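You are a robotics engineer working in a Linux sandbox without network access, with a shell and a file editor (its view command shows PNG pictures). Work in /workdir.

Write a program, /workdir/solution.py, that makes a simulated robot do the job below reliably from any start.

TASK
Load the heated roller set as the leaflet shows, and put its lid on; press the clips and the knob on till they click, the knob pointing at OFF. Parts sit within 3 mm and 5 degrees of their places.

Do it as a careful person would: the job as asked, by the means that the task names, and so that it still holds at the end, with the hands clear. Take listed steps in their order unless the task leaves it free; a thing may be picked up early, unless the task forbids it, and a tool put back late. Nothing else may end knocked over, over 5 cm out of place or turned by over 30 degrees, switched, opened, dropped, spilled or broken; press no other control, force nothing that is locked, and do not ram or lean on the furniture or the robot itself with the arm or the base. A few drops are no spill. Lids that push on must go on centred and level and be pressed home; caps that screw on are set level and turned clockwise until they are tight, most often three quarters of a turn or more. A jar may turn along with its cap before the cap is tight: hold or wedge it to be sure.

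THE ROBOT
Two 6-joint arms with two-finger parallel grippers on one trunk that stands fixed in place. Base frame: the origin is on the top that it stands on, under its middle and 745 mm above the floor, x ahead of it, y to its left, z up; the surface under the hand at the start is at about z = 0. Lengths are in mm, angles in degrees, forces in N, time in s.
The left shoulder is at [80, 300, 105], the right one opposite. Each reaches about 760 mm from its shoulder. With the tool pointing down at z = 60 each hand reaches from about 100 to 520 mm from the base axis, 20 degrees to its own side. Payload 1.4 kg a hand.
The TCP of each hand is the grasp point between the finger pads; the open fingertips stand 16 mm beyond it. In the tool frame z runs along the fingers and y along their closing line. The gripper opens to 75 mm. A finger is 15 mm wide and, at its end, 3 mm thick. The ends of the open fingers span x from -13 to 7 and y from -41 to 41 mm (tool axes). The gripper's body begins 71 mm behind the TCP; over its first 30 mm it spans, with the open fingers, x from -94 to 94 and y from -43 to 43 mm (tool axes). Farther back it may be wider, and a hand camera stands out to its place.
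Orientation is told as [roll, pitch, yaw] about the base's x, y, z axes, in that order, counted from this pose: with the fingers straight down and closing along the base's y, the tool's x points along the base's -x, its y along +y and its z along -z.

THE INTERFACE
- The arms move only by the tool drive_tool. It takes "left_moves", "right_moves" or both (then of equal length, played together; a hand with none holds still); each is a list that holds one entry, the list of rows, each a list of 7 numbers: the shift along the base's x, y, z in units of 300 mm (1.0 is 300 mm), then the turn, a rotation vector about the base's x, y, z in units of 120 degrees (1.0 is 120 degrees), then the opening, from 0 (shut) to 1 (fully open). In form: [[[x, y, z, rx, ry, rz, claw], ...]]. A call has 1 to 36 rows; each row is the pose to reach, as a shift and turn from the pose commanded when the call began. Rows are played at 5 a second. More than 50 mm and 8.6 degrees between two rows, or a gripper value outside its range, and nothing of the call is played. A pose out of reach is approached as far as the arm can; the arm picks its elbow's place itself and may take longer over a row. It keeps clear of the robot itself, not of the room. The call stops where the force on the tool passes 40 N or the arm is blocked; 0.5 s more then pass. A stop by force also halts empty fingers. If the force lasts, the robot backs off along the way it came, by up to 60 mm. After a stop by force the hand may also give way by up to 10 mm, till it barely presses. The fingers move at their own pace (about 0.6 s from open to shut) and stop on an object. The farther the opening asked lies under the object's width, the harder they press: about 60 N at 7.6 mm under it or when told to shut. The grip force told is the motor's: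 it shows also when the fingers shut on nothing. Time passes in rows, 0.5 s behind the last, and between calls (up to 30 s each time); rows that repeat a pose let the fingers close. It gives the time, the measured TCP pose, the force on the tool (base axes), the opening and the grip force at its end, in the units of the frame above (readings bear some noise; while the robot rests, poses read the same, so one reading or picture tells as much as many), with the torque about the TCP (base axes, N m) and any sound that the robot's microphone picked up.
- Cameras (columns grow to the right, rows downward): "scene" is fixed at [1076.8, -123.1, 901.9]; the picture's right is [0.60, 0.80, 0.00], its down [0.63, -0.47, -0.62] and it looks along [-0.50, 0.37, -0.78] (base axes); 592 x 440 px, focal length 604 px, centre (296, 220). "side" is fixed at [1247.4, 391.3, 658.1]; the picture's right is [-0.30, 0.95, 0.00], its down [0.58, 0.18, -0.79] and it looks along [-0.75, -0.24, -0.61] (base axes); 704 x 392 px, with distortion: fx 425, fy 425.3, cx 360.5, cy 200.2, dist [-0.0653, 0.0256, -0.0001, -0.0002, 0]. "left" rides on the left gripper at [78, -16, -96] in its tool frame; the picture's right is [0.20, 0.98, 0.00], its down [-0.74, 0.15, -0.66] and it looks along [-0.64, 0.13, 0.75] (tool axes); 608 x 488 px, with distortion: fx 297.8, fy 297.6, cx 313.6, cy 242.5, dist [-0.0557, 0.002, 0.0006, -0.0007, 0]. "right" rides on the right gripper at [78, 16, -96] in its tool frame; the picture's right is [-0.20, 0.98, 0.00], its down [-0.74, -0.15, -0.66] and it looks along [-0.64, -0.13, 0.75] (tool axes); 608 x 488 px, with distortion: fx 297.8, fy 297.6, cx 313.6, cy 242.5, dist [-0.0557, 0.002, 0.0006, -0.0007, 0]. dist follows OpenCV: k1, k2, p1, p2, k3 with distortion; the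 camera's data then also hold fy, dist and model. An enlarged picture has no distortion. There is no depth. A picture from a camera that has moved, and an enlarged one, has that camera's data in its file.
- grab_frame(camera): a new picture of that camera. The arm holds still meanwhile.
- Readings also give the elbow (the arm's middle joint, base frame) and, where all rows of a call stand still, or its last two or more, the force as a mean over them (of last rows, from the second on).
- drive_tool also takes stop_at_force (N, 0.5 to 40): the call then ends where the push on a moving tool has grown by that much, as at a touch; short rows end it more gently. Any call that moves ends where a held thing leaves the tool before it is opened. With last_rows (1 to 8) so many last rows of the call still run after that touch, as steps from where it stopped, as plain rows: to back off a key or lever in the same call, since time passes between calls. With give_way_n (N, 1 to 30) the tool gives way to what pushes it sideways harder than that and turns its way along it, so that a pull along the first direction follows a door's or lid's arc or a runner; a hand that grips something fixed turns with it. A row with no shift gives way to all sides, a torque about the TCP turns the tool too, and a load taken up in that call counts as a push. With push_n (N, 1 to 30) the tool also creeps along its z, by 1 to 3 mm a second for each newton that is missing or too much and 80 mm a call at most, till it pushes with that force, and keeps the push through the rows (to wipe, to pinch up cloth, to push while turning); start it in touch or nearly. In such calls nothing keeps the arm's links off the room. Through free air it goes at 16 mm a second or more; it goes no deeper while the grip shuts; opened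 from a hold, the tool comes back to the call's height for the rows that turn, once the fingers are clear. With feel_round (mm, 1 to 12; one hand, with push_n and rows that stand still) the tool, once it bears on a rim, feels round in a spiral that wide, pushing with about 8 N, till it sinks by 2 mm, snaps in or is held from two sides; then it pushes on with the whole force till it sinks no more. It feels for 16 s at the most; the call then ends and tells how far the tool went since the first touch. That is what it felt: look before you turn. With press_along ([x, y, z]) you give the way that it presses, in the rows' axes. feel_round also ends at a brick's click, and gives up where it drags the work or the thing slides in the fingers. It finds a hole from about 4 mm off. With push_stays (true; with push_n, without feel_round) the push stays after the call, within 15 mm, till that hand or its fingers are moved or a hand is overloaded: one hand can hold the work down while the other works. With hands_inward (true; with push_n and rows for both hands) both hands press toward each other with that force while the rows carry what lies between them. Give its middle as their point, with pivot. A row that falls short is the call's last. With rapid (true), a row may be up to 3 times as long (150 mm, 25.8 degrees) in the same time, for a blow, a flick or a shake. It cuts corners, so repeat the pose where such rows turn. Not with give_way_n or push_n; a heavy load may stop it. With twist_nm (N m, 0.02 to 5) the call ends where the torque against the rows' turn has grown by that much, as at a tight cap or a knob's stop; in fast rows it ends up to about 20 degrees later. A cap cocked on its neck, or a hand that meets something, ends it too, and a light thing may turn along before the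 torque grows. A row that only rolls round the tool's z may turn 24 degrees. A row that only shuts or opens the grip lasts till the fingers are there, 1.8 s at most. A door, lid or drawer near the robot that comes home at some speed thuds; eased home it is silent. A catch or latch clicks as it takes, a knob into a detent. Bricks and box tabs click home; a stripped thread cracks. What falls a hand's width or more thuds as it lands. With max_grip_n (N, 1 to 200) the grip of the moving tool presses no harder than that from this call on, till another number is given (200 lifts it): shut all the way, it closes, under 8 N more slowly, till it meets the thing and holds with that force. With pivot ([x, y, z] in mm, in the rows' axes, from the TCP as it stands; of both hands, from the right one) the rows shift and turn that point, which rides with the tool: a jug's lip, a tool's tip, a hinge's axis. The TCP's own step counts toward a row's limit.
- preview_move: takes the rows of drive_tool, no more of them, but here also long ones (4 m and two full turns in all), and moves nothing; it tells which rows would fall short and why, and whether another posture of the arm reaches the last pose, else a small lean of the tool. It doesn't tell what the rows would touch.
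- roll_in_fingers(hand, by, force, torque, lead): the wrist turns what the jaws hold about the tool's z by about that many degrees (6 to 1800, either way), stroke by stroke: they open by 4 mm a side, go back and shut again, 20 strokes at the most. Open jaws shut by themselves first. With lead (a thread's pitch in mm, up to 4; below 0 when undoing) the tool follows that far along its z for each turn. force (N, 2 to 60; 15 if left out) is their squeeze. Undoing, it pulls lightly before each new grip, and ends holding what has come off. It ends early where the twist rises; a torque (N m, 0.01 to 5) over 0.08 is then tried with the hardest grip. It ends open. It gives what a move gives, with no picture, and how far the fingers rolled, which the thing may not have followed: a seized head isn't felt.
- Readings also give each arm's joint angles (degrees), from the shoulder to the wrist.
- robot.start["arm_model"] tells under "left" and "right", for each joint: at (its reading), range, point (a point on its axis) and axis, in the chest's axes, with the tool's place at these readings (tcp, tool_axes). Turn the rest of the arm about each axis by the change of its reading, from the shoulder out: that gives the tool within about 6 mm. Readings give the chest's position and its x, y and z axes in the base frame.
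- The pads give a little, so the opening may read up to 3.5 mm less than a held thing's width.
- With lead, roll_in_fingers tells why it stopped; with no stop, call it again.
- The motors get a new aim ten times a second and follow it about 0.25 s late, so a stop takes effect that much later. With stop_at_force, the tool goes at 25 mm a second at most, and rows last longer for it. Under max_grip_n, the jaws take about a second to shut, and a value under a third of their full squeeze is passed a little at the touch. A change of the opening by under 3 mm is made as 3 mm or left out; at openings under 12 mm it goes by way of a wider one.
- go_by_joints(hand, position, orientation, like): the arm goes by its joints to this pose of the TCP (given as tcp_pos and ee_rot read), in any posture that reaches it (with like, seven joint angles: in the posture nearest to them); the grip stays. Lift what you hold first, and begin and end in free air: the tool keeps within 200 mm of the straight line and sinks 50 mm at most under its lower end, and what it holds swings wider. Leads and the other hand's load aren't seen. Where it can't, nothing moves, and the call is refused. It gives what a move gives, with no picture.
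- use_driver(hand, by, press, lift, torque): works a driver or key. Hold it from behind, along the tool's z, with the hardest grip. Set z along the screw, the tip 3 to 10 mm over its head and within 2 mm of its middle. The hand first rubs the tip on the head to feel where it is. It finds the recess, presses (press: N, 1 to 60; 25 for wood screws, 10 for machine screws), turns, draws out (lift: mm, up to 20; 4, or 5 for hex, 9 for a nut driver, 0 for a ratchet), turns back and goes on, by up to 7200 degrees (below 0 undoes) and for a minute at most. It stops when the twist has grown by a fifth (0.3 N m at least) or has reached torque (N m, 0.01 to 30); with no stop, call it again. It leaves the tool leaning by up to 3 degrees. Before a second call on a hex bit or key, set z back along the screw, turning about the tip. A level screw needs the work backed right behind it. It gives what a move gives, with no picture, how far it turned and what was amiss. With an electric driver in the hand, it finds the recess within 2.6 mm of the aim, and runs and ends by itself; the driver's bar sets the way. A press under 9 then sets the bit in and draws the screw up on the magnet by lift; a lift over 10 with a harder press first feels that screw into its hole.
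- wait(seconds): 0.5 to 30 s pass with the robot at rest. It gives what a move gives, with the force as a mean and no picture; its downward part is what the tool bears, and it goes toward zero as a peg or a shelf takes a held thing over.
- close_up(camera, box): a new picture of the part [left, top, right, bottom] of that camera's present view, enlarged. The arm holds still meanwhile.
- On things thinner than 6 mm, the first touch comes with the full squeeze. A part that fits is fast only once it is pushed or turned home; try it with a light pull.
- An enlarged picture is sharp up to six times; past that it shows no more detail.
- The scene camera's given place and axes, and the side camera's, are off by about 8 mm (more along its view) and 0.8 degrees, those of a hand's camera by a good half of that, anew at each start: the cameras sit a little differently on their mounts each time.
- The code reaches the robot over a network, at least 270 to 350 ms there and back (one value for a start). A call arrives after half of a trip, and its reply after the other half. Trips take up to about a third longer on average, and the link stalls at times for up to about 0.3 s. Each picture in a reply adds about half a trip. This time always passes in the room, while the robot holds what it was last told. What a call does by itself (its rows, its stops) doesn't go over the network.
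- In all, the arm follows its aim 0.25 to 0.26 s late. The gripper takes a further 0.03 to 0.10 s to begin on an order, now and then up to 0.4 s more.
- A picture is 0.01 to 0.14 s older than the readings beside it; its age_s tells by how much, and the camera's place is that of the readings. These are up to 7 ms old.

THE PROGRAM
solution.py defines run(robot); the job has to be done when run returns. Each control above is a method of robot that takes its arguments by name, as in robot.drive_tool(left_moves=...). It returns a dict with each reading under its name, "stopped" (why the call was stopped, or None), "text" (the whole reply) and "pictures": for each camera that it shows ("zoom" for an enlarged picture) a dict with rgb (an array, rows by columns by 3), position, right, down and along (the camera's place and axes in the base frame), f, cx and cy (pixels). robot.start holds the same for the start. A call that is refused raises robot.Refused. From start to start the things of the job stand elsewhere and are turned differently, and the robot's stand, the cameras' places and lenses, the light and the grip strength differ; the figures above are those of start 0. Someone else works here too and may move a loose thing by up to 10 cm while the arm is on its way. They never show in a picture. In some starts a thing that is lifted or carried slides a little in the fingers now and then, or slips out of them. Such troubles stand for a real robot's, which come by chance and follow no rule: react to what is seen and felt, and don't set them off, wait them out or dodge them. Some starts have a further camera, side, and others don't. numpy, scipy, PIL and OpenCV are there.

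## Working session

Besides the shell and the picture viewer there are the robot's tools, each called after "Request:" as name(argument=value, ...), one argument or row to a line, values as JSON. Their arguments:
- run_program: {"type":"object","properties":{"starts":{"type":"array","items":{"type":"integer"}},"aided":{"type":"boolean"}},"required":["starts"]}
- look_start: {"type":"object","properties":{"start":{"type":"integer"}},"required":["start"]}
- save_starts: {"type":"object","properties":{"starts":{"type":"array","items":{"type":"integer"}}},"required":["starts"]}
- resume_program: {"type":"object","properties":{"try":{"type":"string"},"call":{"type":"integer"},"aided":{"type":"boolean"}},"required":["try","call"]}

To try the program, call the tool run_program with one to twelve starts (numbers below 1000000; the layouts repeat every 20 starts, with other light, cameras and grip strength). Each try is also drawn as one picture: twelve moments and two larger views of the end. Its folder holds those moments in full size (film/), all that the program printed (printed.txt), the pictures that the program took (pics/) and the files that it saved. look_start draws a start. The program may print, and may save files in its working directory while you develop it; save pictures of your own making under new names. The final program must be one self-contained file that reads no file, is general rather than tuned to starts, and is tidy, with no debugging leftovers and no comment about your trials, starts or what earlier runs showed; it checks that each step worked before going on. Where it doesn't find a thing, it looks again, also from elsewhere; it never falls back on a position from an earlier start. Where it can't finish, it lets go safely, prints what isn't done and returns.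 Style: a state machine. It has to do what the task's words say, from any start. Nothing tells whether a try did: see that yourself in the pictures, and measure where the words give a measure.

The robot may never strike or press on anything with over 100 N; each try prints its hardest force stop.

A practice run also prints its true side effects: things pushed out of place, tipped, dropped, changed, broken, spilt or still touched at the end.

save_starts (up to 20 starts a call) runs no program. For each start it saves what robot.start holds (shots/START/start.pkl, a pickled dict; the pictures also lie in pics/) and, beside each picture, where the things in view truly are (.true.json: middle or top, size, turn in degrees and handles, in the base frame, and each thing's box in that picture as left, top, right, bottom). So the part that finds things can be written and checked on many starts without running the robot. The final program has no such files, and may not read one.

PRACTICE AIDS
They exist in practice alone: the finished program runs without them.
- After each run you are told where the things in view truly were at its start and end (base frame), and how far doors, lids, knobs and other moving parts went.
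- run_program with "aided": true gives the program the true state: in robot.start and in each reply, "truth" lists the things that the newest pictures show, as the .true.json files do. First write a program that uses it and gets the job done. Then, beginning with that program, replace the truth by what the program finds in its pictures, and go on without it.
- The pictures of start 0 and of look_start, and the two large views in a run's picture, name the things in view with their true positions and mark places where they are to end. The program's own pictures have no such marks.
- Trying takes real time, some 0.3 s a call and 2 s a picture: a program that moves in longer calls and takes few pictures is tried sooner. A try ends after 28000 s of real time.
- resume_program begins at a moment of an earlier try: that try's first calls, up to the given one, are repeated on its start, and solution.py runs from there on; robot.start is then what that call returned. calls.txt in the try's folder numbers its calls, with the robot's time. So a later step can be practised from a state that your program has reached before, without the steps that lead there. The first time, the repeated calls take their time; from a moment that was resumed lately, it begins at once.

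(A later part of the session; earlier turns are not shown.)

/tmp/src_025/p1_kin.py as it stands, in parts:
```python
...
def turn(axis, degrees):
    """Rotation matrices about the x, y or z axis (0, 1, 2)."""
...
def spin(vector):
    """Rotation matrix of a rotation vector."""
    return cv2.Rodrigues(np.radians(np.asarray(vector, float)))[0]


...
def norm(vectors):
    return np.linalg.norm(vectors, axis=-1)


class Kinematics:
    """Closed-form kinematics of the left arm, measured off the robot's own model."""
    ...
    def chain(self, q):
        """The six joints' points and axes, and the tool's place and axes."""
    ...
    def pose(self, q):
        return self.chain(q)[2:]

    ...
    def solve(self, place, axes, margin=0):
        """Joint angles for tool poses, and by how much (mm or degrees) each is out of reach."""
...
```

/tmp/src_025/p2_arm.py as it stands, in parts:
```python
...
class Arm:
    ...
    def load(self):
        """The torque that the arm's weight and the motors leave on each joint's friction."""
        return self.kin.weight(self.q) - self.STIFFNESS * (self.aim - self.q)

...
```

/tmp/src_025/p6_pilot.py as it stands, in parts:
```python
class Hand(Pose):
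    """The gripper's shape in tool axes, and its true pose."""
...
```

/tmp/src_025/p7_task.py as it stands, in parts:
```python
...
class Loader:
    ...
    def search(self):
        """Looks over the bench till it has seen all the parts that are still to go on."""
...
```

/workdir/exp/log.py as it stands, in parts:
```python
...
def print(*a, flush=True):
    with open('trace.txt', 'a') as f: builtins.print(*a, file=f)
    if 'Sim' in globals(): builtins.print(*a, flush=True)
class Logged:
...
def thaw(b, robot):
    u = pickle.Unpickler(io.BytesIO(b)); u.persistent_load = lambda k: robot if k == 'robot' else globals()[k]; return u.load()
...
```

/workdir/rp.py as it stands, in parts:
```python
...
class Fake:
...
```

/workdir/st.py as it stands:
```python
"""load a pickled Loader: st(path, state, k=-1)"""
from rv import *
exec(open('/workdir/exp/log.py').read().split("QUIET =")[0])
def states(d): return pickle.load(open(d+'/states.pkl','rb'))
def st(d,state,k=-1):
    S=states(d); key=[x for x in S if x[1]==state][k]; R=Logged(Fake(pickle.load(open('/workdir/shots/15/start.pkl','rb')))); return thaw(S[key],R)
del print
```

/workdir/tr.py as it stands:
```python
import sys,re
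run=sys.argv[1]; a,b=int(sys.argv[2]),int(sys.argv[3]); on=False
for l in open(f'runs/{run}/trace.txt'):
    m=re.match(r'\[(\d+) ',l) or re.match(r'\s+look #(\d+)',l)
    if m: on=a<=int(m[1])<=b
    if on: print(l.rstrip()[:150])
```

```bash
cd /workdir && cat > dr.py <<'E'
from st import *
def dump(run,a,b):
    L=pickle.load(open(f'runs/{run}/log.pkl','rb')); kin=Kinematics(L[0]); S=states('runs/'+run)
    key=max([k for k in S if k[0]<=a],key=lambda k:k[0]); ld=thaw(S[key],Logged(Fake(pickle.load(open('/workdir/shots/15/start.pkl','rb')))))
    aim=ld.arm.aim; p,R=kin.pose(aim)
    for i in range(key[0]+1,b+1):
        l=L[i]
        if l['call']=='drive_tool':
            r=np.array(l['args']['left_moves'][0][-1]); p=p+300*r[:3]; R=spin(120*r[3:6])@R; c=kin.solve(p,R)[0]; q=np.array(l['left_joint angles'])[kin.USED]
            if i>=a: print(i,'n',len(l['args']['left_moves'][0]),'tcp',l['left_tcp_pos'],'lag',c-q,'d %.0f'%norm(p-l['left_tcp_pos']),'F',l['left_contact_force'],'w',l['left_gripper_width'],(l['stopped'] or '')[:50],l.get('heard') or '')
            if l['stopped']: p,R=kin.pose(q)
        elif l['call']=='go_by_joints':
            p=np.array(l['args']['position']); R=Rotation.from_euler('xyz',l['args']['orientation'],degrees=True).as_matrix()@turn(1,180).T
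if __name__=='__main__':
    for a in sys.argv[1:]:
        run,x,y=a.split(':'); print(run); dump(run,int(x),int(y))
E
python3 dr.py 025_start29:471:479 025_start37:450:459 025_start39:468:477 025_start35:445:453
```

```text
025_start29
471 n 5 tcp [503.5, 124.2, 102.0] lag [ 0.1 -0.5 -0.2  0.1  0.3  0. ] d 6 F [-0.8, 0.5, -1.6] w 40.9  
472 n 5 tcp [503.7, 123.8, 107.3] lag [-0.  -0.1 -0.  -0.   0.1  0.2] d 1 F [0.1, -0.2, 0.6] w 40.9  
473 n 1 tcp [503.6, 125.5, 107.1] lag [ 0.1 -0.1 -0.  -0.1 -0.1  0.3] d 2 F [2.3, -0.7, 0.4] w 25.8  
474 n 8 tcp [498.4, 123.2, 106.8] lag [ 0.8 -0.3  0.6 10.3 -2.3 -0.1] d 48 F [8.1, -1.1, -0.1] w 25.8  
475 n 7 tcp [497.5, 122.6, 106.7] lag [ 1.1 -0.6  1.4 13.  -2.9 -0. ] d 63 F [13.9, -2.3, 1.4] w 25.8  
476 n 7 tcp [496.9, 122.1, 106.4] lag [ 1.4 -0.7  1.9 16.5 -3.7 -0. ] d 81 F [13.9, 0.2, 0.4] w 25.8  
477 n 7 tcp [494.5, 122.2, 106.5] lag [ 1.7 -0.3  1.9 20.2 -4.5  0. ] d 97 F [12.9, 1.1, -0.7] w 25.8  
478 n 7 tcp [481.5, 126.1, 108.2] lag [ 1.7  0.6  1.8 20.6 -5.7  0.1] d 100 F [-0.6, 1.3, 0.5] w 25.8 stopped in row 7 (left hand): the arm was blocked; 
479 n 1 tcp [481.6, 126.3, 108.1] lag [0. 0. 0. 0. 0. 0.] d 1 F [-1.6, 1.0, -1.3] w 40.8  
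025_start37
450 n 1 tcp [510.6, 142.5, 100.5] lag [-0.1 -0.3 -0.6  0.3 -0.2  0.1] d 6 F [0.3, -1.0, 0.0] w 25.8  
451 n 9 tcp [505.7, 139.7, 100.1] lag [ 0.6 -0.3  0.5 10.7 -2.3 -0.4] d 49 F [6.7, -0.4, -0.4] w 25.8  
452 n 8 tcp [505.1, 139.6, 100.0] lag [ 0.9 -0.8  1.6 13.2 -2.9 -0.2] d 65 F [12.2, -1.6, -0.3] w 25.8  
453 n 7 tcp [504.2, 139.3, 99.6] lag [ 1.2 -0.5  1.6 17.3 -3.9 -0.1] d 83 F [12.1, -0.8, 0.2] w 25.8  
454 n 7 tcp [503.4, 139.0, 99.7] lag [ 1.5 -0.5  2.1 20.8 -4.7 -0. ] d 101 F [20.7, -3.9, 0.8] w 25.8  
455 n 7 tcp [484.6, 140.6, 100.1] lag [ 1.3  0.7  1.6 20.9 -5.5 -0.2] d 100 F [12.4, 1.3, -0.7] w 25.8  
456 n 7 tcp [477.2, 140.6, 100.0] lag [ 1.4  0.   1.8 19.6 -5.2 -0.3] d 96 F [13.3, 0.1, -1.6] w 25.8  
457 n 6 tcp [476.8, 140.6, 100.0] lag [ 1.7 -0.4  2.5 20.8 -5.5 -0.1] d 104 F [15.9, -0.2, 0.2] w 25.8  
458 n 6 tcp [466.9, 142.6, 101.6] lag [ 1.5  0.4  2.5 21.2 -6.4 -0.1] d 107 F [0.0, 0.9, -0.5] w 25.8 stopped in row 6 (left hand): the arm was blocked; 
459 n 1 tcp [467.1, 142.9, 101.6] lag [ 0.   0.  -0.   0.  -0.1  0. ] d 1 F [1.6, -0.1, 0.7] w 40.7  
025_start39
468 n 1 tcp [511.5, 140.8, 104.0] lag [ 0.1 -0.1 -0.2  0.3 -0.  -0.1] d 2 F [-1.2, -0.6, -0.2] w 25.7  
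469 n 8 tcp [506.8, 138.8, 103.7] lag [ 0.8 -0.2  0.6 10.7 -2.  -0. ] d 49 F [5.7, -1.0, -0.3] w 25.7  
470 n 7 tcp [506.1, 138.6, 103.5] lag [ 1.2 -0.2  0.9 14.1 -2.8  0.1] d 66 F [5.1, 1.7, 0.1] w 25.7  
471 n 7 tcp [500.7, 138.3, 104.8] lag [ 1.2 -0.3  2.  15.9 -3.8  0.1] d 80 F [15.6, -2.1, 1.7] w 25.7  
472 n 7 tcp [499.7, 138.1, 104.4] lag [ 1.6  0.2  1.1 20.  -4.3  0.3] d 93 F [11.9, 1.9, 0.3] w 26.1  
473 n 7 tcp [491.8, 138.8, 104.4] lag [ 1.7 -0.1  2.7 20.4 -5.1 -0.2] d 103 F [18.4, -1.9, 1.9] w 26.1  
474 n 6 tcp [491.3, 138.7, 104.2] lag [ 1.9  0.2  2.  22.6 -5.3 -0.1] d 109 F [12.4, -0.2, -2.3] w 26.1  
475 n 6 tcp [483.4, 139.5, 104.1] lag [ 2.   0.2  2.8 22.  -5.2 -0. ] d 110 F [17.0, -0.1, 0.5] w 25.7  
476 n 8 tcp [489.0, 141.4, 106.2] lag [ 0.3 -0.1 -0.2  1.2 -0.6  0. ] d 6 F [5.2, -1.9, 0.3] w 25.7  
477 n 1 tcp [489.1, 141.7, 106.2] lag [ 0.3 -0.  -0.2  1.2 -0.5 -0.1] d 6 F [6.5, -2.4, 2.7] w 41.0  
025_start35
445 n 1 tcp [511.0, 136.6, 106.7] lag [ 0.1 -0.4 -0.  -0.1 -0.  -0.1] d 3 F [-0.7, 0.7, 0.1] w 25.8  
446 n 8 tcp [506.3, 135.4, 106.5] lag [ 0.9 -0.6  1.  10.  -2.3 -0.1] d 48 F [12.3, -1.9, 0.1] w 25.8  
447 n 7 tcp [505.5, 135.1, 106.5] lag [ 1.2 -1.   2.  12.6 -2.9 -0. ] d 64 F [14.2, -1.8, 0.8] w 25.8  
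448 n 7 tcp [504.1, 134.7, 106.2] lag [ 1.5 -0.7  1.9 16.6 -3.7 -0.1] d 81 F [12.4, -1.5, 0.3] w 25.8  
449 n 7 tcp [502.1, 134.6, 106.4] lag [ 1.7 -0.7  2.4 19.7 -4.6  0. ] d 97 F [15.9, -0.4, 0.6] w 25.8  
450 n 7 tcp [484.2, 136.3, 106.6] lag [ 1.6  0.1  2.5 19.1 -4.9 -0.7] d 96 F [15.3, -1.7, 1.0] w 25.8  
451 n 6 tcp [477.1, 136.3, 106.7] lag [ 1.5 -0.2  2.1 18.  -5.  -0.2] d 90 F [11.2, -0.1, 1.0] w 25.8  
452 n 7 tcp [482.2, 137.8, 108.3] lag [ 0.2 -0.5  0.1  0.8 -0.6 -0.2] d 5 F [-0.1, 1.5, 0.6] w 25.8  
453 n 1 tcp [482.2, 137.8, 108.4] lag [ 0.2 -0.5  0.1  0.8 -0.7 -0.2] d 5 F [-2.5, 2.7, -3.2] w 40.9  
```

```bash
cd /workdir && echo 32; python3 tr.py 025_start32 118 135;  python3 tr.py 025_start32 185 210; echo 33; python3 tr.py 025_start33 150 196; echo 38; python3 tr.py 025_start38 186 207
```

```text
32
[118 259s] release
[120 263s] verify
  look #121 due seen 238.0 1.0 0.9 at [509.5  66.3 144.2] lean 32 heading -30
    fit large roller [505.2  66.8  52. ] 0.83 0.70 moved [-3.5  1.6  0.8]
seated large roller 0.83 0.7 [-3.5  1.7  0.8] [0.4 1.2 0. ]
[121 263s] choose
[121 263s] approach
  look #123   0.0 0.0 0.0 at [208.  187.7 103.1] lean 57 heading -5
    fit medium roller [274.4 254.1   9. ] 0.43 1.00 moved [0. 0. 0.]
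  look #125   0.0 0.0 0.0 at [208.5 184.   87.4] lean 57 heading -9
[125 270s] grasp
medium roller: the fingers did not close on it
[129 276s] recover
[131 280s] search
  look #133  seen 49.0 0.8 3.6 at [222.4 254.6 158.3] lean 12 heading -49
  look #135 due seen 121.0 0.84 8.2 at [223.7 117.4 158.4] lean 14 heading -48
[189 412s] carry
  look #191 due seen 140.0 0.92 1.4 at [551.5 140.5 159. ] lean 49 heading -17
    fit medium roller [549.8 139.5 107.6] 1.00 0.62 moved [-0.1 -1.8  0.9]
    fit medium roller [549.9 139.3 108.3] 1.00 0.60 moved [-0.1 -2.   1.6]
[191 416s] align
  look #193 due seen 95.0 0.94 11.8 at [599.3 121.4 148.2] lean 47 heading -18
    fit medium roller [595.8 122.1  97.1] 1.00 0.42 moved [-0.4  0.3  0.2]
    fit medium roller [595.8 122.   97.1] 1.00 0.42 moved [-0.4  0.3  0.2]
[198 429s] insert
inserted [-17.5   0.5   5.5] 4.0
[200 434s] release
[202 439s] verify
  look #203 due seen 83.0 0.73 20.8 at [593.1 120.7 146.4] lean 49 heading -19
    fit medium roller [612.3 116.4  51.2] 0.00 0.33 moved [0. 0. 0.]
seated medium roller 0 0.33 [0. 0. 0.] [0. 0. 0.]
  look #205 due seen 168.0 0.85 3.4 at [585.9 130.1 109.4] lean 32 heading -38
    fit medium roller [612.4 116.7  51.2] 0.00 0.48 moved [0. 0. 0.]
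seated medium roller 0 0.48 [0. 0. 0.] [0. 0. 0.]
  look #207 due seen 142.0 0.73 15.5 at [587.3 111.1 138.8] lean 36 heading -4
    fit medium roller [612.4 117.2  51.2] 0.00 0.34 moved [0. 0. 0.]
seated medium roller 0 0.34 [0. 0. 0.] [0. 0. 0.]
medium roller: it is not on its seat
[207 446s] recover
[209 450s] search
33
  look #151 due seen 134.0 0.91 1.0 at [575.  142.4 156. ] lean 48 heading -20
    fit medium roller [574.  143.2 102.4] 1.00 0.69 moved [-1.4  1.  -0.2]
    fit medium roller [573.4 143.6 102.6] 0.97 0.69 moved [-2.   1.3 -0.1]
[151 319s] align
  look #153 due seen 88.0 0.94 12.8 at [628.5 123.6 139.7] lean 49 heading -21
    fit medium roller [629.4 122.4  85.9] 1.00 0.40 moved [ 1.4 -0.5 -0.2]
    fit medium roller [631.2 121.7  85.4] 1.00 0.40 moved [ 3.2 -1.2 -0.7]
[158 333s] insert
inserted [ 3.7 -1.1 -1.3] 4.0
[160 337s] release
[162 341s] verify
  look #163 due seen 102.0 0.96 2.4 at [622.7 125.2 120.4] lean 47 heading -21
    fit medium roller [630.1 122.7  50.7] 0.92 0.31 moved [-0.1  0.  -0.5]
seated medium roller 0.92 0.31 [-0.1  0.  -0.5] [ 0.1 -0.3  0. ]
[163 341s] choose
[163 341s] approach
  look #165   0.0 0.0 0.0 at [268.2  81.6  82.1] lean 40 heading -75
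  look #167   0.0 0.0 0.0 at [267.9  83.1  44.8] lean 40 heading -80
[167 350s] grasp
[172 360s] carry
  look #174 due seen 173.0 0.92 1.0 at [518.8 146.8 135.9] lean 40 heading -20
    fit medium roller [522.8 144.   98.5] 0.94 0.45 moved [-0.9 -1.1 -0.6]
    fit medium roller [522.7 143.9  98.9] 0.95 0.47 moved [-1.  -1.2 -0.2]
[174 364s] align
  look #176 due seen 138.0 0.91 4.0 at [567.9 128.3 132.7] lean 43 heading -19
    fit medium roller [574.  125.5  95.6] 0.00 0.28 moved [0. 0. 0.]
    fit medium roller [574.  125.5  95.6] 0.00 0.28 moved [0. 0. 0.]
medium roller: it is not between the fingers as it should be
[176 369s] recover
[177 372s] carry
  look #179 due seen 191.0 0.92 2.1 at [524.  145.7 149.3] lean 43 heading -20
    fit medium roller [530.1 142.3 112.4] 1.00 0.30 moved [ 0.1 -0.2  0.2]
    fit medium roller [530.2 142.3 112.2] 1.00 0.30 moved [ 0.2 -0.3  0. ]
[179 374s] align
  look #181 due seen 164.0 0.95 1.2 at [555.8 132.7 116.3] lean 38 heading -19
    fit medium roller [558.3 130.7  79. ] 0.86 0.35 moved [-0.7  0.1  0. ]
    fit medium roller [558.2 130.7  78.7] 0.80 0.38 moved [-0.7  0.1 -0.3]
[186 387s] insert
inserted [-21.4   6.3  -0.8] 4.0
[188 392s] release
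[190 395s] verify
  look #191 due seen 129.0 0.88 1.1 at [569.4 127.9 124.4] lean 43 heading -19
    fit medium roller [578.3 123.1  51.2] 0.00 0.33 moved [0. 0. 0.]
seated medium roller 0 0.33 [0. 0. 0.] [0. 0. 0.]
  look #193 due seen 199.0 0.85 7.1 at [527.4 141.2 161.9] lean 27 heading -37
    fit medium roller [578.4 122.7  51.2] 0.20 0.80 moved [0. 0. 0.]
seated medium roller 0.2 0.8 [0. 0. 0.] [0. 0. 0.]
  look #195 due seen 134.0 0.84 3.4 at [557.4 110.8 122.1] lean 36 heading 11
    fit medium roller [578.4 122.6  51.2] 0.00 0.26 moved [0. 0. 0.]
seated medium roller 0 0.26 [0. 0. 0.] [0. 0. 0.]
medium roller: it is not on its seat
[195 403s] recover
38
[188 382s] carry
  look #190 due seen 151.0 0.95 0.6 at [484.  152.7 170.5] lean 24 heading -15
    fit medium roller [481.3 153.6 118. ] 1.00 0.64 moved [-1.5  0.2 -0. ]
    fit medium roller [481.3 153.6 118. ] 1.00 0.64 moved [-1.5  0.2 -0.1]
[190 386s] align
  look #192 due seen 158.0 0.97 1.1 at [504.5 146.4 153.5] lean 25 heading -16
    fit medium roller [502.7 146.3 101.2] 0.93 0.54 moved [-0.1 -0.1  0.1]
    fit medium roller [502.6 146.3 101.4] 0.93 0.54 moved [-0.2 -0.1  0.3]
[197 399s] insert
inserted [-1.  -0.2  1.2] 4.0
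[199 404s] release
[201 407s] verify
  look #202 due seen 138.0 0.99 0.6 at [503.8 146.5 142.4] lean 24 heading -16
    fit medium roller [498.6 147.2  52.5] 0.82 0.66 moved [-4.8  1.4  1.3]
seated medium roller 0.82 0.66 [-4.7  1.4  1.3] [0.7 2.1 0. ]
  look #204 due seen 172.0 0.95 0.8 at [490.5 147.6 148.3] lean 19 heading -51
    fit medium roller [499.  149.6  53.8] 0.82 0.98 moved [-4.2  3.9  2.6]
seated medium roller 0.82 0.98 [-4.2  3.9  2.6] [ 1.4  1.3 -0. ]
  look #206 due seen 158.0 1.0 4.3 at [493.7 142.2 151.3] lean 20 heading 11
    fit medium roller [498.1 144.8  53.2] 0.82 0.78 moved [-5.2 -1.2  2. ]
seated medium roller 0.82 0.78 [-5.3 -1.2  2. ] [-0.6  2.7  0. ]
medium roller: it is not on its seat
[206 416s] recover
```

```bash
cd /workdir && python3 dr.py 025_start32:192:200 025_start33:175:188 025_start38:191:199; python3 rv.py 3 330 025_start32:193,203,205 025_start33:176,181,193 025_start38:202,204,206
```

```text
025_start32
192 n 8 tcp [601.1, 123.2, 149.7] lag [-0.2  0.8  1.9 -4.5 -0.6 -0.1] d 14 F [6.5, -3.5, 7.6] w 26.2  
194 n 5 tcp [601.2, 123.5, 149.4] lag [-0.2  1.6  1.4 -4.3 -0.6 -1.2] d 18 F [6.4, -2.3, 9.0] w 26.2  
195 n 5 tcp [600.7, 121.0, 148.8] lag [-0.4  2.2  0.4 -3.1 -0.5 -1.1] d 20 F [5.7, -2.3, 9.6] w 26.0  
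196 n 5 tcp [600.4, 120.9, 148.6] lag [-0.5  2.3  0.9 -3.7 -0.5 -1.1] d 22 F [5.0, -1.0, 8.7] w 26.0  
197 n 5 tcp [601.6, 123.2, 148.3] lag [-0.4  2.1  1.9 -4.6 -0.5 -1.1] d 24 F [-2.1, -0.8, 6.3] w 26.0  
198 n 5 tcp [614.0, 117.4, 148.1] lag [-0.5  1.3  1.9 -0.8 -0.4 -1. ] d 24 F [2.4, -2.6, 4.4] w 26.0  
199 n 7 tcp [614.0, 117.8, 147.6] lag [-0.5  2.   2.2 -1.1 -0.5 -1.7] d 32 F [3.3, -2.9, 7.2] w 25.9  
200 n 12 tcp [599.9, 121.2, 108.2] lag [-0.5  4.1 -0.7 -2.5  0.3 -0.3] d 30 F [-14.0, 5.1, 3.6] w 26.0  
025_start33
175 n 14 tcp [576.9, 128.1, 139.0] lag [-0.1  1.4 -5.9  5.7 -0.3  0.2] d 13 F [-3.2, 1.5, -2.1] w 26.1  
177 n 7 tcp [567.8, 131.4, 150.9] lag [-0.   0.3 -5.7  3.8 -0.  -0.1] d 26 F [1.6, -2.0, -0.9] w 26.1  
178 n 7 tcp [532.5, 144.4, 155.0] lag [ 0.1  1.4 -5.5  5.2  0.  -0.3] d 13 F [-5.2, 1.4, -3.1] w 26.1  
180 n 8 tcp [565.2, 131.6, 123.0] lag [-0.  -0.1 -4.8  1.4 -0.3  0.1] d 31 F [5.4, -2.3, 2.6] w 26.1  
182 n 5 tcp [565.0, 131.6, 117.3] lag [-0.1 -0.5 -4.2  0.7 -0.3 -0.1] d 33 F [8.8, -2.2, 4.1] w 26.1  
183 n 5 tcp [564.3, 130.4, 131.9] lag [-0.2  1.1 -4.6  1.1 -0.  -0.1] d 23 F [4.2, -1.6, 4.0] w 26.1  
184 n 5 tcp [564.4, 130.7, 126.8] lag [-0.2  0.6 -4.7  0.6 -0.2 -0. ] d 28 F [4.4, -2.8, 4.1] w 26.1  
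185 n 5 tcp [564.6, 130.6, 125.7] lag [-0.1  0.4 -4.3 -0.2 -0.1 -0.2] d 29 F [1.1, -1.7, 1.4] w 26.1  
186 n 5 tcp [564.7, 130.7, 125.7] lag [-0.1  0.3 -4.3 -0.5 -0.2 -0.4] d 32 F [1.0, -0.6, 0.7] w 26.1  
187 n 5 tcp [564.6, 131.3, 115.1] lag [-0.  -0.2 -3.8 -1.6 -0.1  0.1] d 36 F [5.3, -2.3, 4.7] w 25.7  
188 n 10 tcp [563.3, 130.7, 94.3] lag [-0.2  1.7 -3.7 -2.  -0.2 -0.2] d 26 F [-2.5, 1.1, 6.4] w 26.1  
025_start38
191 n 7 tcp [509.7, 140.0, 156.7] lag [ 0.  -0.2 -1.   0.6 -0.  -0.1] d 6 F [2.4, -1.4, -0.1] w 25.9  
193 n 5 tcp [511.4, 139.7, 156.7] lag [ 0.1  0.1 -0.3  0.6  0.1 -0.1] d 1 F [-4.2, 1.0, -2.0] w 25.9  
194 n 5 tcp [509.5, 139.9, 153.8] lag [-0.  -0.2  0.  -0.2  0.2 -0. ] d 2 F [-2.4, 1.2, -2.2] w 25.9  
195 n 5 tcp [511.4, 139.8, 157.6] lag [ 0.1  0.3 -0.2  0.5  0.2 -0. ] d 2 F [3.0, -1.9, 0.8] w 25.9  
196 n 5 tcp [509.6, 139.8, 154.1] lag [ 0.  -0.2 -0.  -0.1  0.2 -0. ] d 2 F [3.4, -2.4, 2.0] w 25.9  
197 n 5 tcp [510.6, 139.7, 154.4] lag [ 0.1  0.  -0.1  0.1  0.2 -0. ] d 1 F [2.7, -0.6, 1.7] w 25.9  
198 n 5 tcp [510.7, 139.5, 147.8] lag [ 0.1  0.2 -0.3  0.2  0.3 -0. ] d 1 F [-1.2, 0.6, -0.3] w 25.9  
199 n 10 tcp [510.3, 139.7, 108.1] lag [-0.  -0.2 -0.4  0.4  0.1 -0. ] d 3 F [2.3, -1.3, -0.2] w 25.9  
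```

View /workdir/v/a.png

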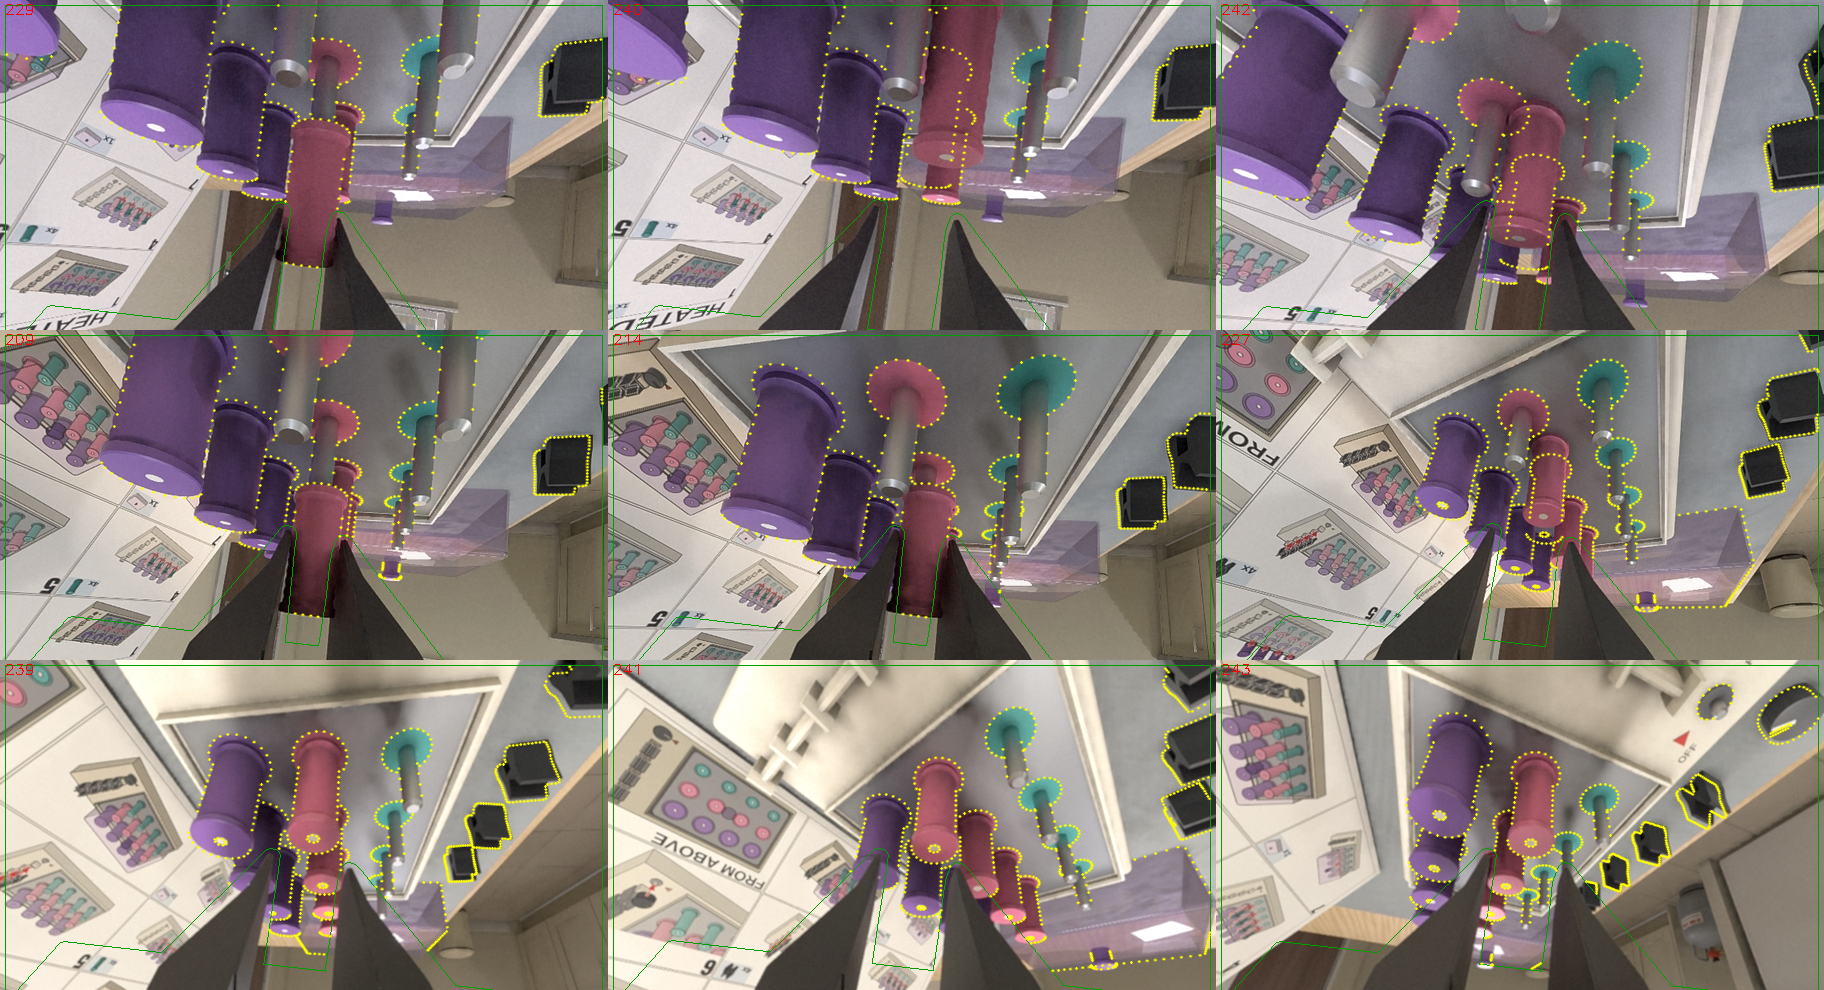

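```bash
cd /workdir && cat > tx.py <<'E'
import pickle,re,collections,sys
C=collections.defaultdict(list)
for s in range(28,40):
    L=pickle.load(open(f'runs/025_start{s}/log.pkl','rb'))
    for i,l in enumerate(L):
        for line in l.get('text','').split('\n'):
            if re.match(r'(time|left_|right_|chest|truth|\s*$)',line): continue
            C[re.sub(r'-?[\d.]+','#',line)[:200]].append((s,i))
for k,v in sorted(C.items(),key=lambda kv:len(kv[1])): print(len(v),k,v[:30] if len(v)<80 else '')
E
python3 tx.py | cut -c1-600 | head -40; python3 - <<'E'
import pickle
L=pickle.load(open('/workdir/runs/025_start33/log.pkl','rb')); print(L[175].keys()); print(L[175]['text'][:1500])
E
```

```text
1 left hand out of reach, approached as far as the arm can: row # (row #: the arm is stretched; short by # mm and # degrees) [(32, 164)]
1 heard: thud, thud [(33, 299)]
1 stopped in row # (left hand): the held thing left the tool; the commanded pose is now the measured one [(36, 77)]
1 stopped in row # (left hand): the arm was blocked (hand on something outside); the commanded pose is now the measured one [(36, 359)]
1 heard: pop [(36, 554)]
1 heard: pop, pop [(36, 596)]
2 stopped in row # (left hand): the force on the tool passed its limit at # N (the readings are from after the stop); the commanded pose is now the measured one [(32, 244), (35, 461)]
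3 stopped in row # (left hand): the arm was blocked; the commanded pose is now the measured one [(29, 478), (31, 459), (37, 458)]
3 left hand out of reach, approached as far as the arm can: row # (row #: joint # at its end (# is at the shoulder); short by # mm and # degrees) [(32, 224), (34, 145), (34, 147)]
24 left hand out of reach, approached as far as the arm can: row # (row #: the arm would meet the robot's body; short by # mm and # degrees) [(30, 120), (30, 121), (31, 31), (31, 32), (31, 33), (32, 124), (32, 127), (32, 128), (32, 153), (32, 154), (32, 228), (32, 230), (32, 231), (32, 232), (32, 235), (32, 236), (32, 238), (32, 241), (33, 149), (34, 29), (34, 31), (34, 32), (34, 33), (34, 132)]
32 heard: snap [(28, 308), (29, 328), (29, 370), (29, 403), (29, 436), (29, 462), (30, 449), (30, 486), (30, 523), (31, 345), (31, 378), (31, 413), (31, 459), (31, 487), (35, 309), (35, 343), (35, 374), (35, 411), (35, 435), (36, 323), (36, 565), (36, 592), (37, 308), (37, 344), (37, 380), (37, 417), (37, 441), (39, 327), (39, 363), (39, 397)]
122 stops so far: #, the hardest at # N 
454 stops so far: # 
1546 # times; it has an f, cx and cy of its own 
4217 left joints allow a turn about the tool's z of: [#, #] 
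dict_keys(['stopped', 'text', 'time', 'left_tcp_pos', 'left_ee_rot', 'left_contact_force', 'left_moment', 'left_gripper_width', 'left_finger_force', 'left_joint angles', 'left_elbow', 'right_tcp_pos', 'right_ee_rot', 'right_contact_force', 'right_moment', 'right_gripper_width', 'right_finger_force', 'right_joint angles', 'right_elbow', "left joints allow a turn about the tool's z of", 'chest position', 'chest axes', 'truth', 'call', 'args'])
time: 368.6
left_tcp_pos: [576.9, 128.1, 139.0]
left_ee_rot: [1.3, -44.7, -21.5]
left_contact_force: [-3.2, 1.5, -2.1]
left_moment: [0.0, -0.13, 0.01]
left_gripper_width: 26.1
left_finger_force: 51.6
left_joint angles: [18.3, 30.7, 0.0, 71.1, 33.5, 89.0, -2.3]
left_elbow: [207.0, 251.0, 332.0]
right_tcp_pos: [398.1, -292.7, 125.1]
right_ee_rot: [1.0, 0.5, -0.5]
right_contact_force: [0.7, -0.1, 0.2]
right_moment: [0.0, -0.01, 0.0]
right_gripper_width: 74.9
right_finger_force: 0.1
right_joint angles: [0.6, 25.2, 0.0, 73.6, 81.6, 88.9, 1.1]
right_elbow: [193.0, -298.9, 344.0]
left joints allow a turn about the tool's z of: [120.0, -120.0]
chest position: [-0.0, 0.0, 104.7]
chest axes: [[1.0, 0.0, 0.0], [0.0, 1.0, 0.0], [0.0, 0.0, 1.0]]
```

```bash
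cd /workdir && cat > tx2.py <<'E'
from st import *
import re
for s in range(28,40):
    L=pickle.load(open(f'runs/025_start{s}/log.pkl','rb')); kin=Kinematics(L[0])
    for i,l in enumerate(L):
        m=re.search(r'out of reach.*',l.get('text',''))
        if m:
            q=np.array(l['left_joint angles'])[kin.USED]; p,R=kin.pose(q); cam=p+R@Hand.CAMERA
            print(s,i,'n',len(l['args']['left_moves'][0]),m[0][48:].replace("the arm would meet the robot's body",'BODY'),'q',q,'tcp',p,'cam',cam,'r %.0f'%norm((cam-kin.base)[:2]))
E
python3 tx2.py
```

```text
30 120 n 5 row 2 (row 2: BODY; short by 4.0 mm and 2.0 degrees) q [ 68.2 -44.7 155.8  40.3 142.6  52.6] tcp [221.4 194.5  69.6] cam [ 86.8 177.5  52.2] r 125
30 121 n 5 row 5 (row 5: BODY; short by 5.0 mm and 1.0 degrees) q [ 68.1 -45.4 156.6  38.7 141.3  52.3] tcp [220.3 190.3  66.7] cam [ 85.3 174.5  50.9] r 128
31 31 n 5 row 2 (row 2: BODY; short by 4.0 mm and 2.0 degrees) q [ 69.7 -44.1 160.5  22.6 136.   35.3] tcp [222.2 155.5  58.9] cam [ 87.8 173.   39.8] r 130
31 32 n 5 row 2 (row 2: BODY; short by 5.0 mm and 2.0 degrees) q [ 69.7 -44.1 160.5  22.6 136.   35.3] tcp [222.2 155.5  58.9] cam [ 87.8 173.   39.8] r 130
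31 33 n 5 row 2 (row 2: BODY; short by 7.0 mm and 2.0 degrees) q [ 69.7 -44.1 160.5  22.6 136.   35.3] tcp [222.2 155.5  58.9] cam [ 87.8 173.   39.8] r 130
32 124 n 9 row 4 (row 4: BODY; short by 13.0 mm and 2.0 degrees) q [ 68.6 -54.7 154.6  42.2 135.7  45.2] tcp [209.5 184.5  88. ] cam [ 73.2 185.7  74.8] r 115
32 127 n 5 row 2 (row 2: BODY; short by 4.0 mm and 0.0 degrees) q [ 67.2 -50.5 153.8  42.1 136.   47.1] tcp [213.2 186.   83. ] cam [ 76.8 181.3  72.8] r 120
32 128 n 5 row 2 (row 2: BODY; short by 9.0 mm and 1.0 degrees) q [ 66.7 -49.8 153.8  42.1 136.4  47.1] tcp [214.8 188.4  81.8] cam [ 78.5 182.   71.4] r 119
32 153 n 5 row 2 (row 2: BODY; short by 4.0 mm and 0.0 degrees) q [ 70.4 -44.7 154.   43.4 140.9  54.9] tcp [212.8 187.2  73.1] cam [ 77.2 173.9  60.4] r 127
32 154 n 5 row 2 (row 2: BODY; short by 12.0 mm and 2.0 degrees) q [ 70.3 -44.6 154.1  43.4 140.9  54.3] tcp [212.9 188.4  72.3] cam [ 77.2 175.8  59.6] r 125
32 164 n 5 row 1 (row 1: the arm is stretched; short by 29.0 mm and 5.0 degrees) q [17.  58.9 17.5 49.9 91.1  0.1] tcp [670.5 116.6 179.7] cam [535.4 137.3 172.4] r 503
32 224 n 10 row 5 (row 5: joint 4 at its end (1 is at the shoulder); short by 8.0 mm and 1.0 degrees) q [ 17.8 -18.9 116.3  86.7  79.1 -90.2] tcp [223.1 259.9 137.9] cam [244.6 362.6 225.7] r 195
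32 228 n 8 row 1 (row 1: BODY; short by 14.0 mm and 2.0 degrees) q [ 27.1 -49.8 152.9  39.4 113.7  25. ] tcp [243.7 261.9  68.8] cam [112.2 228.1  85.5] r 89
32 230 n 5 row 1 (row 1: BODY; short by 41.0 mm and 7.0 degrees) q [ 27.1 -49.9 153.   39.4 113.7  25. ] tcp [243.5 262.   68.4] cam [111.9 228.2  85.1] r 89
32 231 n 5 row 1 (row 1: BODY; short by 41.0 mm and 8.0 degrees) q [ 27.1 -49.9 153.   39.5 113.7  25. ] tcp [243.1 262.2  68.2] cam [111.6 228.4  85.1] r 88
32 232 n 5 row 1 (row 1: BODY; short by 43.0 mm and 7.0 degrees) q [ 27.1 -49.9 153.   39.5 113.7  25. ] tcp [243.1 262.2  68.2] cam [111.6 228.4  85.1] r 88
32 235 n 11 row 1 (row 1: BODY; short by 18.0 mm and 4.0 degrees) q [ 27.2 -50.1 153.1  39.5 113.5  24.7] tcp [242.7 261.6  68. ] cam [110.9 228.9  84.9] r 88
32 236 n 34 row 1 (row 1: BODY; short by 22.0 mm and 1.0 degrees) q [ 27.  -49.8 155.   38.2 113.4  24.7] tcp [240.5 263.1  57.6] cam [109.1 229.9  76.2] r 86
32 238 n 36 row 1 (row 1: BODY; short by 7.0 mm and 7.0 degrees) q [ 26.9 -50.  155.2  37.8 113.4  24.7] tcp [241.4 263.1  57.7] cam [109.9 229.7  75.6] r 86
32 241 n 36 row 1 (row 1: BODY; short by 5.0 mm and 3.0 degrees) q [ 33.  -44.8 154.1  38.4 120.2  30.8] tcp [241.8 258.3  54.4] cam [111.9 218.9  71.3] r 96
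33 149 n 8 row 2 (row 2: BODY; short by 7.0 mm and 1.0 degrees) q [  8.3 -51.8 157.3  25.4  94.9   3.8] tcp [276.6 279.8  70.1] cam [140.4 267.3  73.3] r 87
34 29 n 9 row 5 (row 5: BODY; short by 6.0 mm and 0.0 degrees) q [ 67.6 -49.6 162.   22.7 131.8  35.6] tcp [219.2 154.8  60.7] cam [ 84.5 172.1  43.6] r 130
34 31 n 5 row 2 (row 2: BODY; short by 10.0 mm and 3.0 degrees) q [ 67.5 -49.4 162.   22.4 131.8  35.7] tcp [219.7 154.3  60.7] cam [ 85.  171.2  43.6] r 131
34 32 n 5 row 2 (row 2: BODY; short by 8.0 mm and 2.0 degrees) q [ 67.2 -49.4 162.1  22.4 131.8  35.9] tcp [220.3 155.3  60.1] cam [ 85.4 171.2  43.1] r 131
34 33 n 5 row 2 (row 2: BODY; short by 9.0 mm and 3.0 degrees) q [ 66.8 -49.3 162.6  22.2 131.8  36.2] tcp [220.7 157.5  57. ] cam [ 85.6 172.1  40.5] r 130
34 132 n 9 row 3 (row 3: BODY; short by 9.0 mm and 1.0 degrees) q [ 59.8 -49.5 152.7  50.5 138.4  57.8] tcp [218.9 225.1  78.3] cam [ 88.1 185.4  72. ] r 118
34 145 n 14 row 9 (row 9: joint 4 at its end (1 is at the shoulder); short by 3.0 mm and 1.0 degrees) q [56.   6.8 81.6 86.  91.2  9.1] tcp [210.9  70.2 190.5] cam [132.  127.9 286.3] r 186
34 147 n 18 row 1 (row 1: joint 4 at its end (1 is at the shoulder); short by 8.0 mm and 1.0 degrees) q [56.1  6.7 81.2 86.9 91.3  9.3] tcp [209.1  72.3 192.8] cam [130.4 129.2 289.2] r 185
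```

```bash
cd /workdir && cat > tx3.py <<'E'
from st import *
import re
def seg(p,a,b):
    t=np.clip((p-a)@(b-a)/((b-a)@(b-a)),0,1); return norm(p-a-t*(b-a))
rows=[]
for s in range(28,40):
    L=pickle.load(open(f'runs/025_start{s}/log.pkl','rb')); kin=Kinematics(L[0])
    for i,l in enumerate(L):
        if l['call']!='drive_tool': continue
        q=np.array(l['left_joint angles'])[kin.USED]
        if q[2]<146: continue
        J,_,p,R=kin.chain(q); cam=p+R@Hand.CAMERA; b=kin.base; sh=J[1]; el=J[2]; w=J[3]; piv=J[4]
        rows.append(('body' in l['text'],s,i,q,[seg(cam,b,b+100*Z),seg(cam,sh,el),seg(w,b,b+100*Z),seg(w,sh,el),norm(w-sh),seg(piv,sh,el),seg(p+R@[0,0,-85],b,b+100*Z),seg(p+R@[-90,0,-85],sh,el)]))
seen=[]
for r in sorted(rows,key=lambda r:(not r[0],-r[3][2])):
    if any(norm(r[3]-x)<6 for x,y in seen if y==r[0]): continue
    seen.append((r[3],r[0])); print('BODY' if r[0] else 'ok  ',r[1],r[2],r[3],np.round(r[4]))
E
python3 tx3.py | head -60
```

```text
BODY 34 33 [ 66.8 -49.3 162.6  22.2 131.8  36.2] [130. 128. 152. 131. 139. 127. 154. 188.]
BODY 31 31 [ 69.7 -44.1 160.5  22.6 136.   35.3] [130. 128. 162. 138. 148. 136. 158. 196.]
BODY 33 149 [  8.3 -51.8 157.3  25.4  94.9   3.8] [ 87.  74. 173. 150. 162. 147. 155. 212.]
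BODY 30 121 [ 68.1 -45.4 156.6  38.7 141.3  52.3] [128. 121. 178. 152. 165. 133. 142. 180.]
BODY 32 238 [ 26.9 -50.  155.2  37.8 113.4  24.7] [ 86.  75. 182. 157. 171. 141. 134. 191.]
BODY 32 124 [ 68.6 -54.7 154.6  42.2 135.7  45.2] [115. 101. 183. 159. 173. 138. 135. 184.]
BODY 32 154 [ 70.3 -44.6 154.1  43.4 140.9  54.3] [125. 115. 188. 161. 176. 139. 140. 182.]
BODY 32 241 [ 33.  -44.8 154.1  38.4 120.2  30.8] [ 96.  86. 188. 161. 176. 145. 139. 194.]
BODY 34 132 [ 59.8 -49.5 152.7  50.5 138.4  57.8] [118. 104. 193. 166. 181. 137. 128. 175.]
ok   34 34 [ 66.8 -49.2 162.6  22.1 131.8  36.4] [131. 129. 152. 131. 139. 127. 154. 188.]
ok   31 29 [ 70.  -44.3 160.6  22.4 136.3  35.4] [131. 129. 161. 138. 148. 136. 158. 196.]
ok   31 229 [ 52.8 -38.1 160.2   3.4  89.1  -2.5] [131. 125. 165. 139. 150. 161. 198. 242.]
ok   28 114 [ 19.4 -53.2 160.   22.3 110.9  14.2] [102.  93. 161. 140. 150. 139. 155. 205.]
ok   37 112 [ 19.7 -51.8 159.7  22.7 114.6  20. ] [110. 101. 163. 141. 152. 140. 157. 205.]
ok   32 244 [ 14.5 -32.7 159.6  33.9 136.   64.2] [145. 152. 168. 142. 152. 125. 147. 170.]
ok   30 31 [ 74.6 -37.6 158.   19.2 140.1  41.4] [159. 152. 174. 147. 159. 152. 177. 208.]
ok   33 145 [  8.2 -51.8 157.7  24.4  94.8   3.8] [ 89.  77. 171. 149. 160. 146. 157. 212.]
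ok   30 239 [ 48.7 -28.5 157.2  -2.8  75.2 -10.8] [156. 148. 179. 150. 162. 182. 223. 263.]
ok   37 202 [ 49.8 -37.5 157.1   7.9  79.1  -8.9] [129. 119. 178. 151. 163. 170. 200. 246.]
ok   34 35 [ 66.6 -50.6 156.8  30.1 132.9  41.1] [137. 124. 176. 152. 164. 143. 156. 197.]
ok   30 122 [ 68.3 -45.3 156.6  38.7 141.4  52.3] [128. 121. 178. 152. 165. 133. 142. 180.]
ok   33 29 [ 79.5 -39.4 156.3  31.4 144.5  54.8] [155. 147. 180. 153. 166. 144. 162. 192.]
ok   35 203 [ 58.2 -38.  156.3   6.9  94.7   1.3] [140. 126. 181. 153. 166. 175. 205. 253.]
ok   29 216 [ 52.5 -34.7 156.    6.3  77.9 -14.7] [140. 128. 183. 154. 167. 177. 209. 253.]
ok   31 152 [ 11.1 -43.5 155.9  22.8 100.8   8. ] [100.  88. 181. 155. 168. 157. 167. 223.]
ok   36 212 [ 18.8 -26.4 155.8  -4.2  95.2   0.3] [167. 158. 185. 155. 168. 190. 231. 274.]
ok   36 215 [ 20.2 -25.2 155.7  -4.9  99.    4.7] [172. 164. 186. 155. 169. 192. 233. 275.]
ok   38 29 [ 74.1 -40.9 155.2  32.  137.7  52.7] [155. 144. 185. 157. 171. 148. 164. 196.]
ok   34 27 [ 66.5 -50.4 155.   30.3 131.5  35.2] [130. 115. 183. 158. 172. 151. 159. 206.]
ok   31 35 [ 69.6 -46.3 154.8  29.2 136.   33.4] [129. 115. 185. 159. 173. 154. 162. 209.]
ok   28 118 [ 19.4 -52.9 154.7  28.  110.9  14.6] [101.  85. 183. 159. 173. 156. 159. 216.]
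ok   31 235 [ 52.5 -39.8 154.5  11.1  89.6  -0.9] [133. 117. 188. 160. 174. 178. 202. 253.]
ok   37 118 [ 19.3 -51.4 154.5  28.3 114.6  21.9] [113.  97. 185. 160. 174. 156. 161. 215.]
ok   32 126 [ 67.6 -51.7 154.2  42.  135.9  46.8] [119. 105. 186. 161. 175. 140. 138. 185.]
ok   36 34 [ 71.8 -44.2 154.2  32.  138.1  37.6] [128. 116. 188. 161. 175. 153. 159. 206.]
ok   32 150 [ 70.5 -45.6 154.1  44.1 140.9  57.6] [131. 120. 188. 161. 176. 138. 140. 180.]
ok   32 239 [ 29.6 -44.2 154.1  37.  115.9  25.6] [ 91.  80. 189. 161. 176. 147. 140. 197.]
ok   29 147 [ 18.6 -45.7 153.8  28.1 108.7  15.7] [103.  88. 189. 162. 177. 160. 162. 219.]
ok   29 150 [ 19.2 -43.6 153.8  27.1 111.1  20.8] [114.  99. 190. 162. 177. 161. 166. 220.]
ok   31 130 [ 64.7 -40.1 153.7  48.7 143.7  64.5] [127. 120. 191. 162. 177. 134. 135. 173.]
ok   28 194 [ 38.7 -33.8 153.1  10.9  94.    1. ] [137. 123. 195. 164. 180. 185. 207. 259.]
ok   32 234 [ 27.2 -50.1 153.1  39.5 113.5  24.7] [ 88.  73. 191. 164. 180. 148. 137. 196.]
ok   39 29 [ 75.5 -35.4 153.1  34.5 140.9  55.5] [157. 147. 195. 164. 180. 155. 167. 199.]
ok   32 242 [ 33.5 -38.5 152.9  38.6 125.1  33.4] [101.  91. 195. 165. 181. 150. 144. 198.]
ok   30 36 [ 73.8 -39.6 152.6  25.5 138.9  38.8] [157. 142. 196. 166. 182. 168. 182. 222.]
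ok   37 203 [ 49.4 -39.1 152.4  15.4  78.6  -9.1] [126. 108. 197. 167. 183. 182. 200. 253.]
ok   34 134 [ 57.9 -45.4 151.9  51.4 139.1  63.1] [127. 114. 197. 168. 185. 139. 132. 175.]
ok   31 252 [ 31.9 -29.6 151.8  11.5  86.1  -5.6] [136. 122. 201. 169. 185. 190. 212. 264.]
ok   37 110 [ 15.6 -53.8 151.8  30.6 107.3  13.5] [100.  81. 195. 169. 185. 166. 163. 223.]
ok   30 123 [ 67.9 -46.2 151.7  43.5 139.6  52.8] [132. 117. 198. 169. 186. 149. 147. 192.]
ok   35 118 [ 67.1 -41.3 151.7  52.1 142.1  69.4] [136. 124. 199. 169. 186. 139. 136. 173.]
ok   28 135 [ 48.3 -48.2 151.5  43.5 117.1  34.8] [101.  86. 198. 170. 186. 150. 136. 192.]
ok   29 220 [ 52.2 -36.6 151.5  12.5  77.  -15.9] [141. 123. 201. 170. 186. 190. 212. 261.]
ok   30 245 [ 49.3 -32.1 151.5   4.9  76.   -7.3] [159. 142. 202. 170. 186. 199. 229. 277.]
ok   37 29 [ 76.5 -33.6 151.5  37.7 142.1  61.1] [164. 153. 202. 170. 186. 158. 169. 199.]
ok   33 33 [ 78.4 -40.8 151.3  37.7 143.8  53.4] [152. 137. 201. 170. 187. 159. 165. 204.]
ok   35 207 [ 58.1 -39.2 151.3  14.3  94.5   1.4] [137. 118. 201. 170. 187. 189. 207. 261.]
ok   36 217 [ 20.3 -29.3 151.2   2.9  99.    4.7] [172. 156. 204. 171. 188. 203. 235. 282.]
ok   30 198 [ 22.3 -35.7 150.8  27.5 116.6  34.8] [148. 132. 204. 172. 189. 174. 182. 228.]
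ok   30 237 [ 53.2 -35.1 150.8   8.1  85.2  -3.5] [154. 136. 204. 172. 189. 198. 224. 275.]Exception ignored on flushing sys.stdout:
BrokenPipeError: [Errno 32] Broken pipe
```

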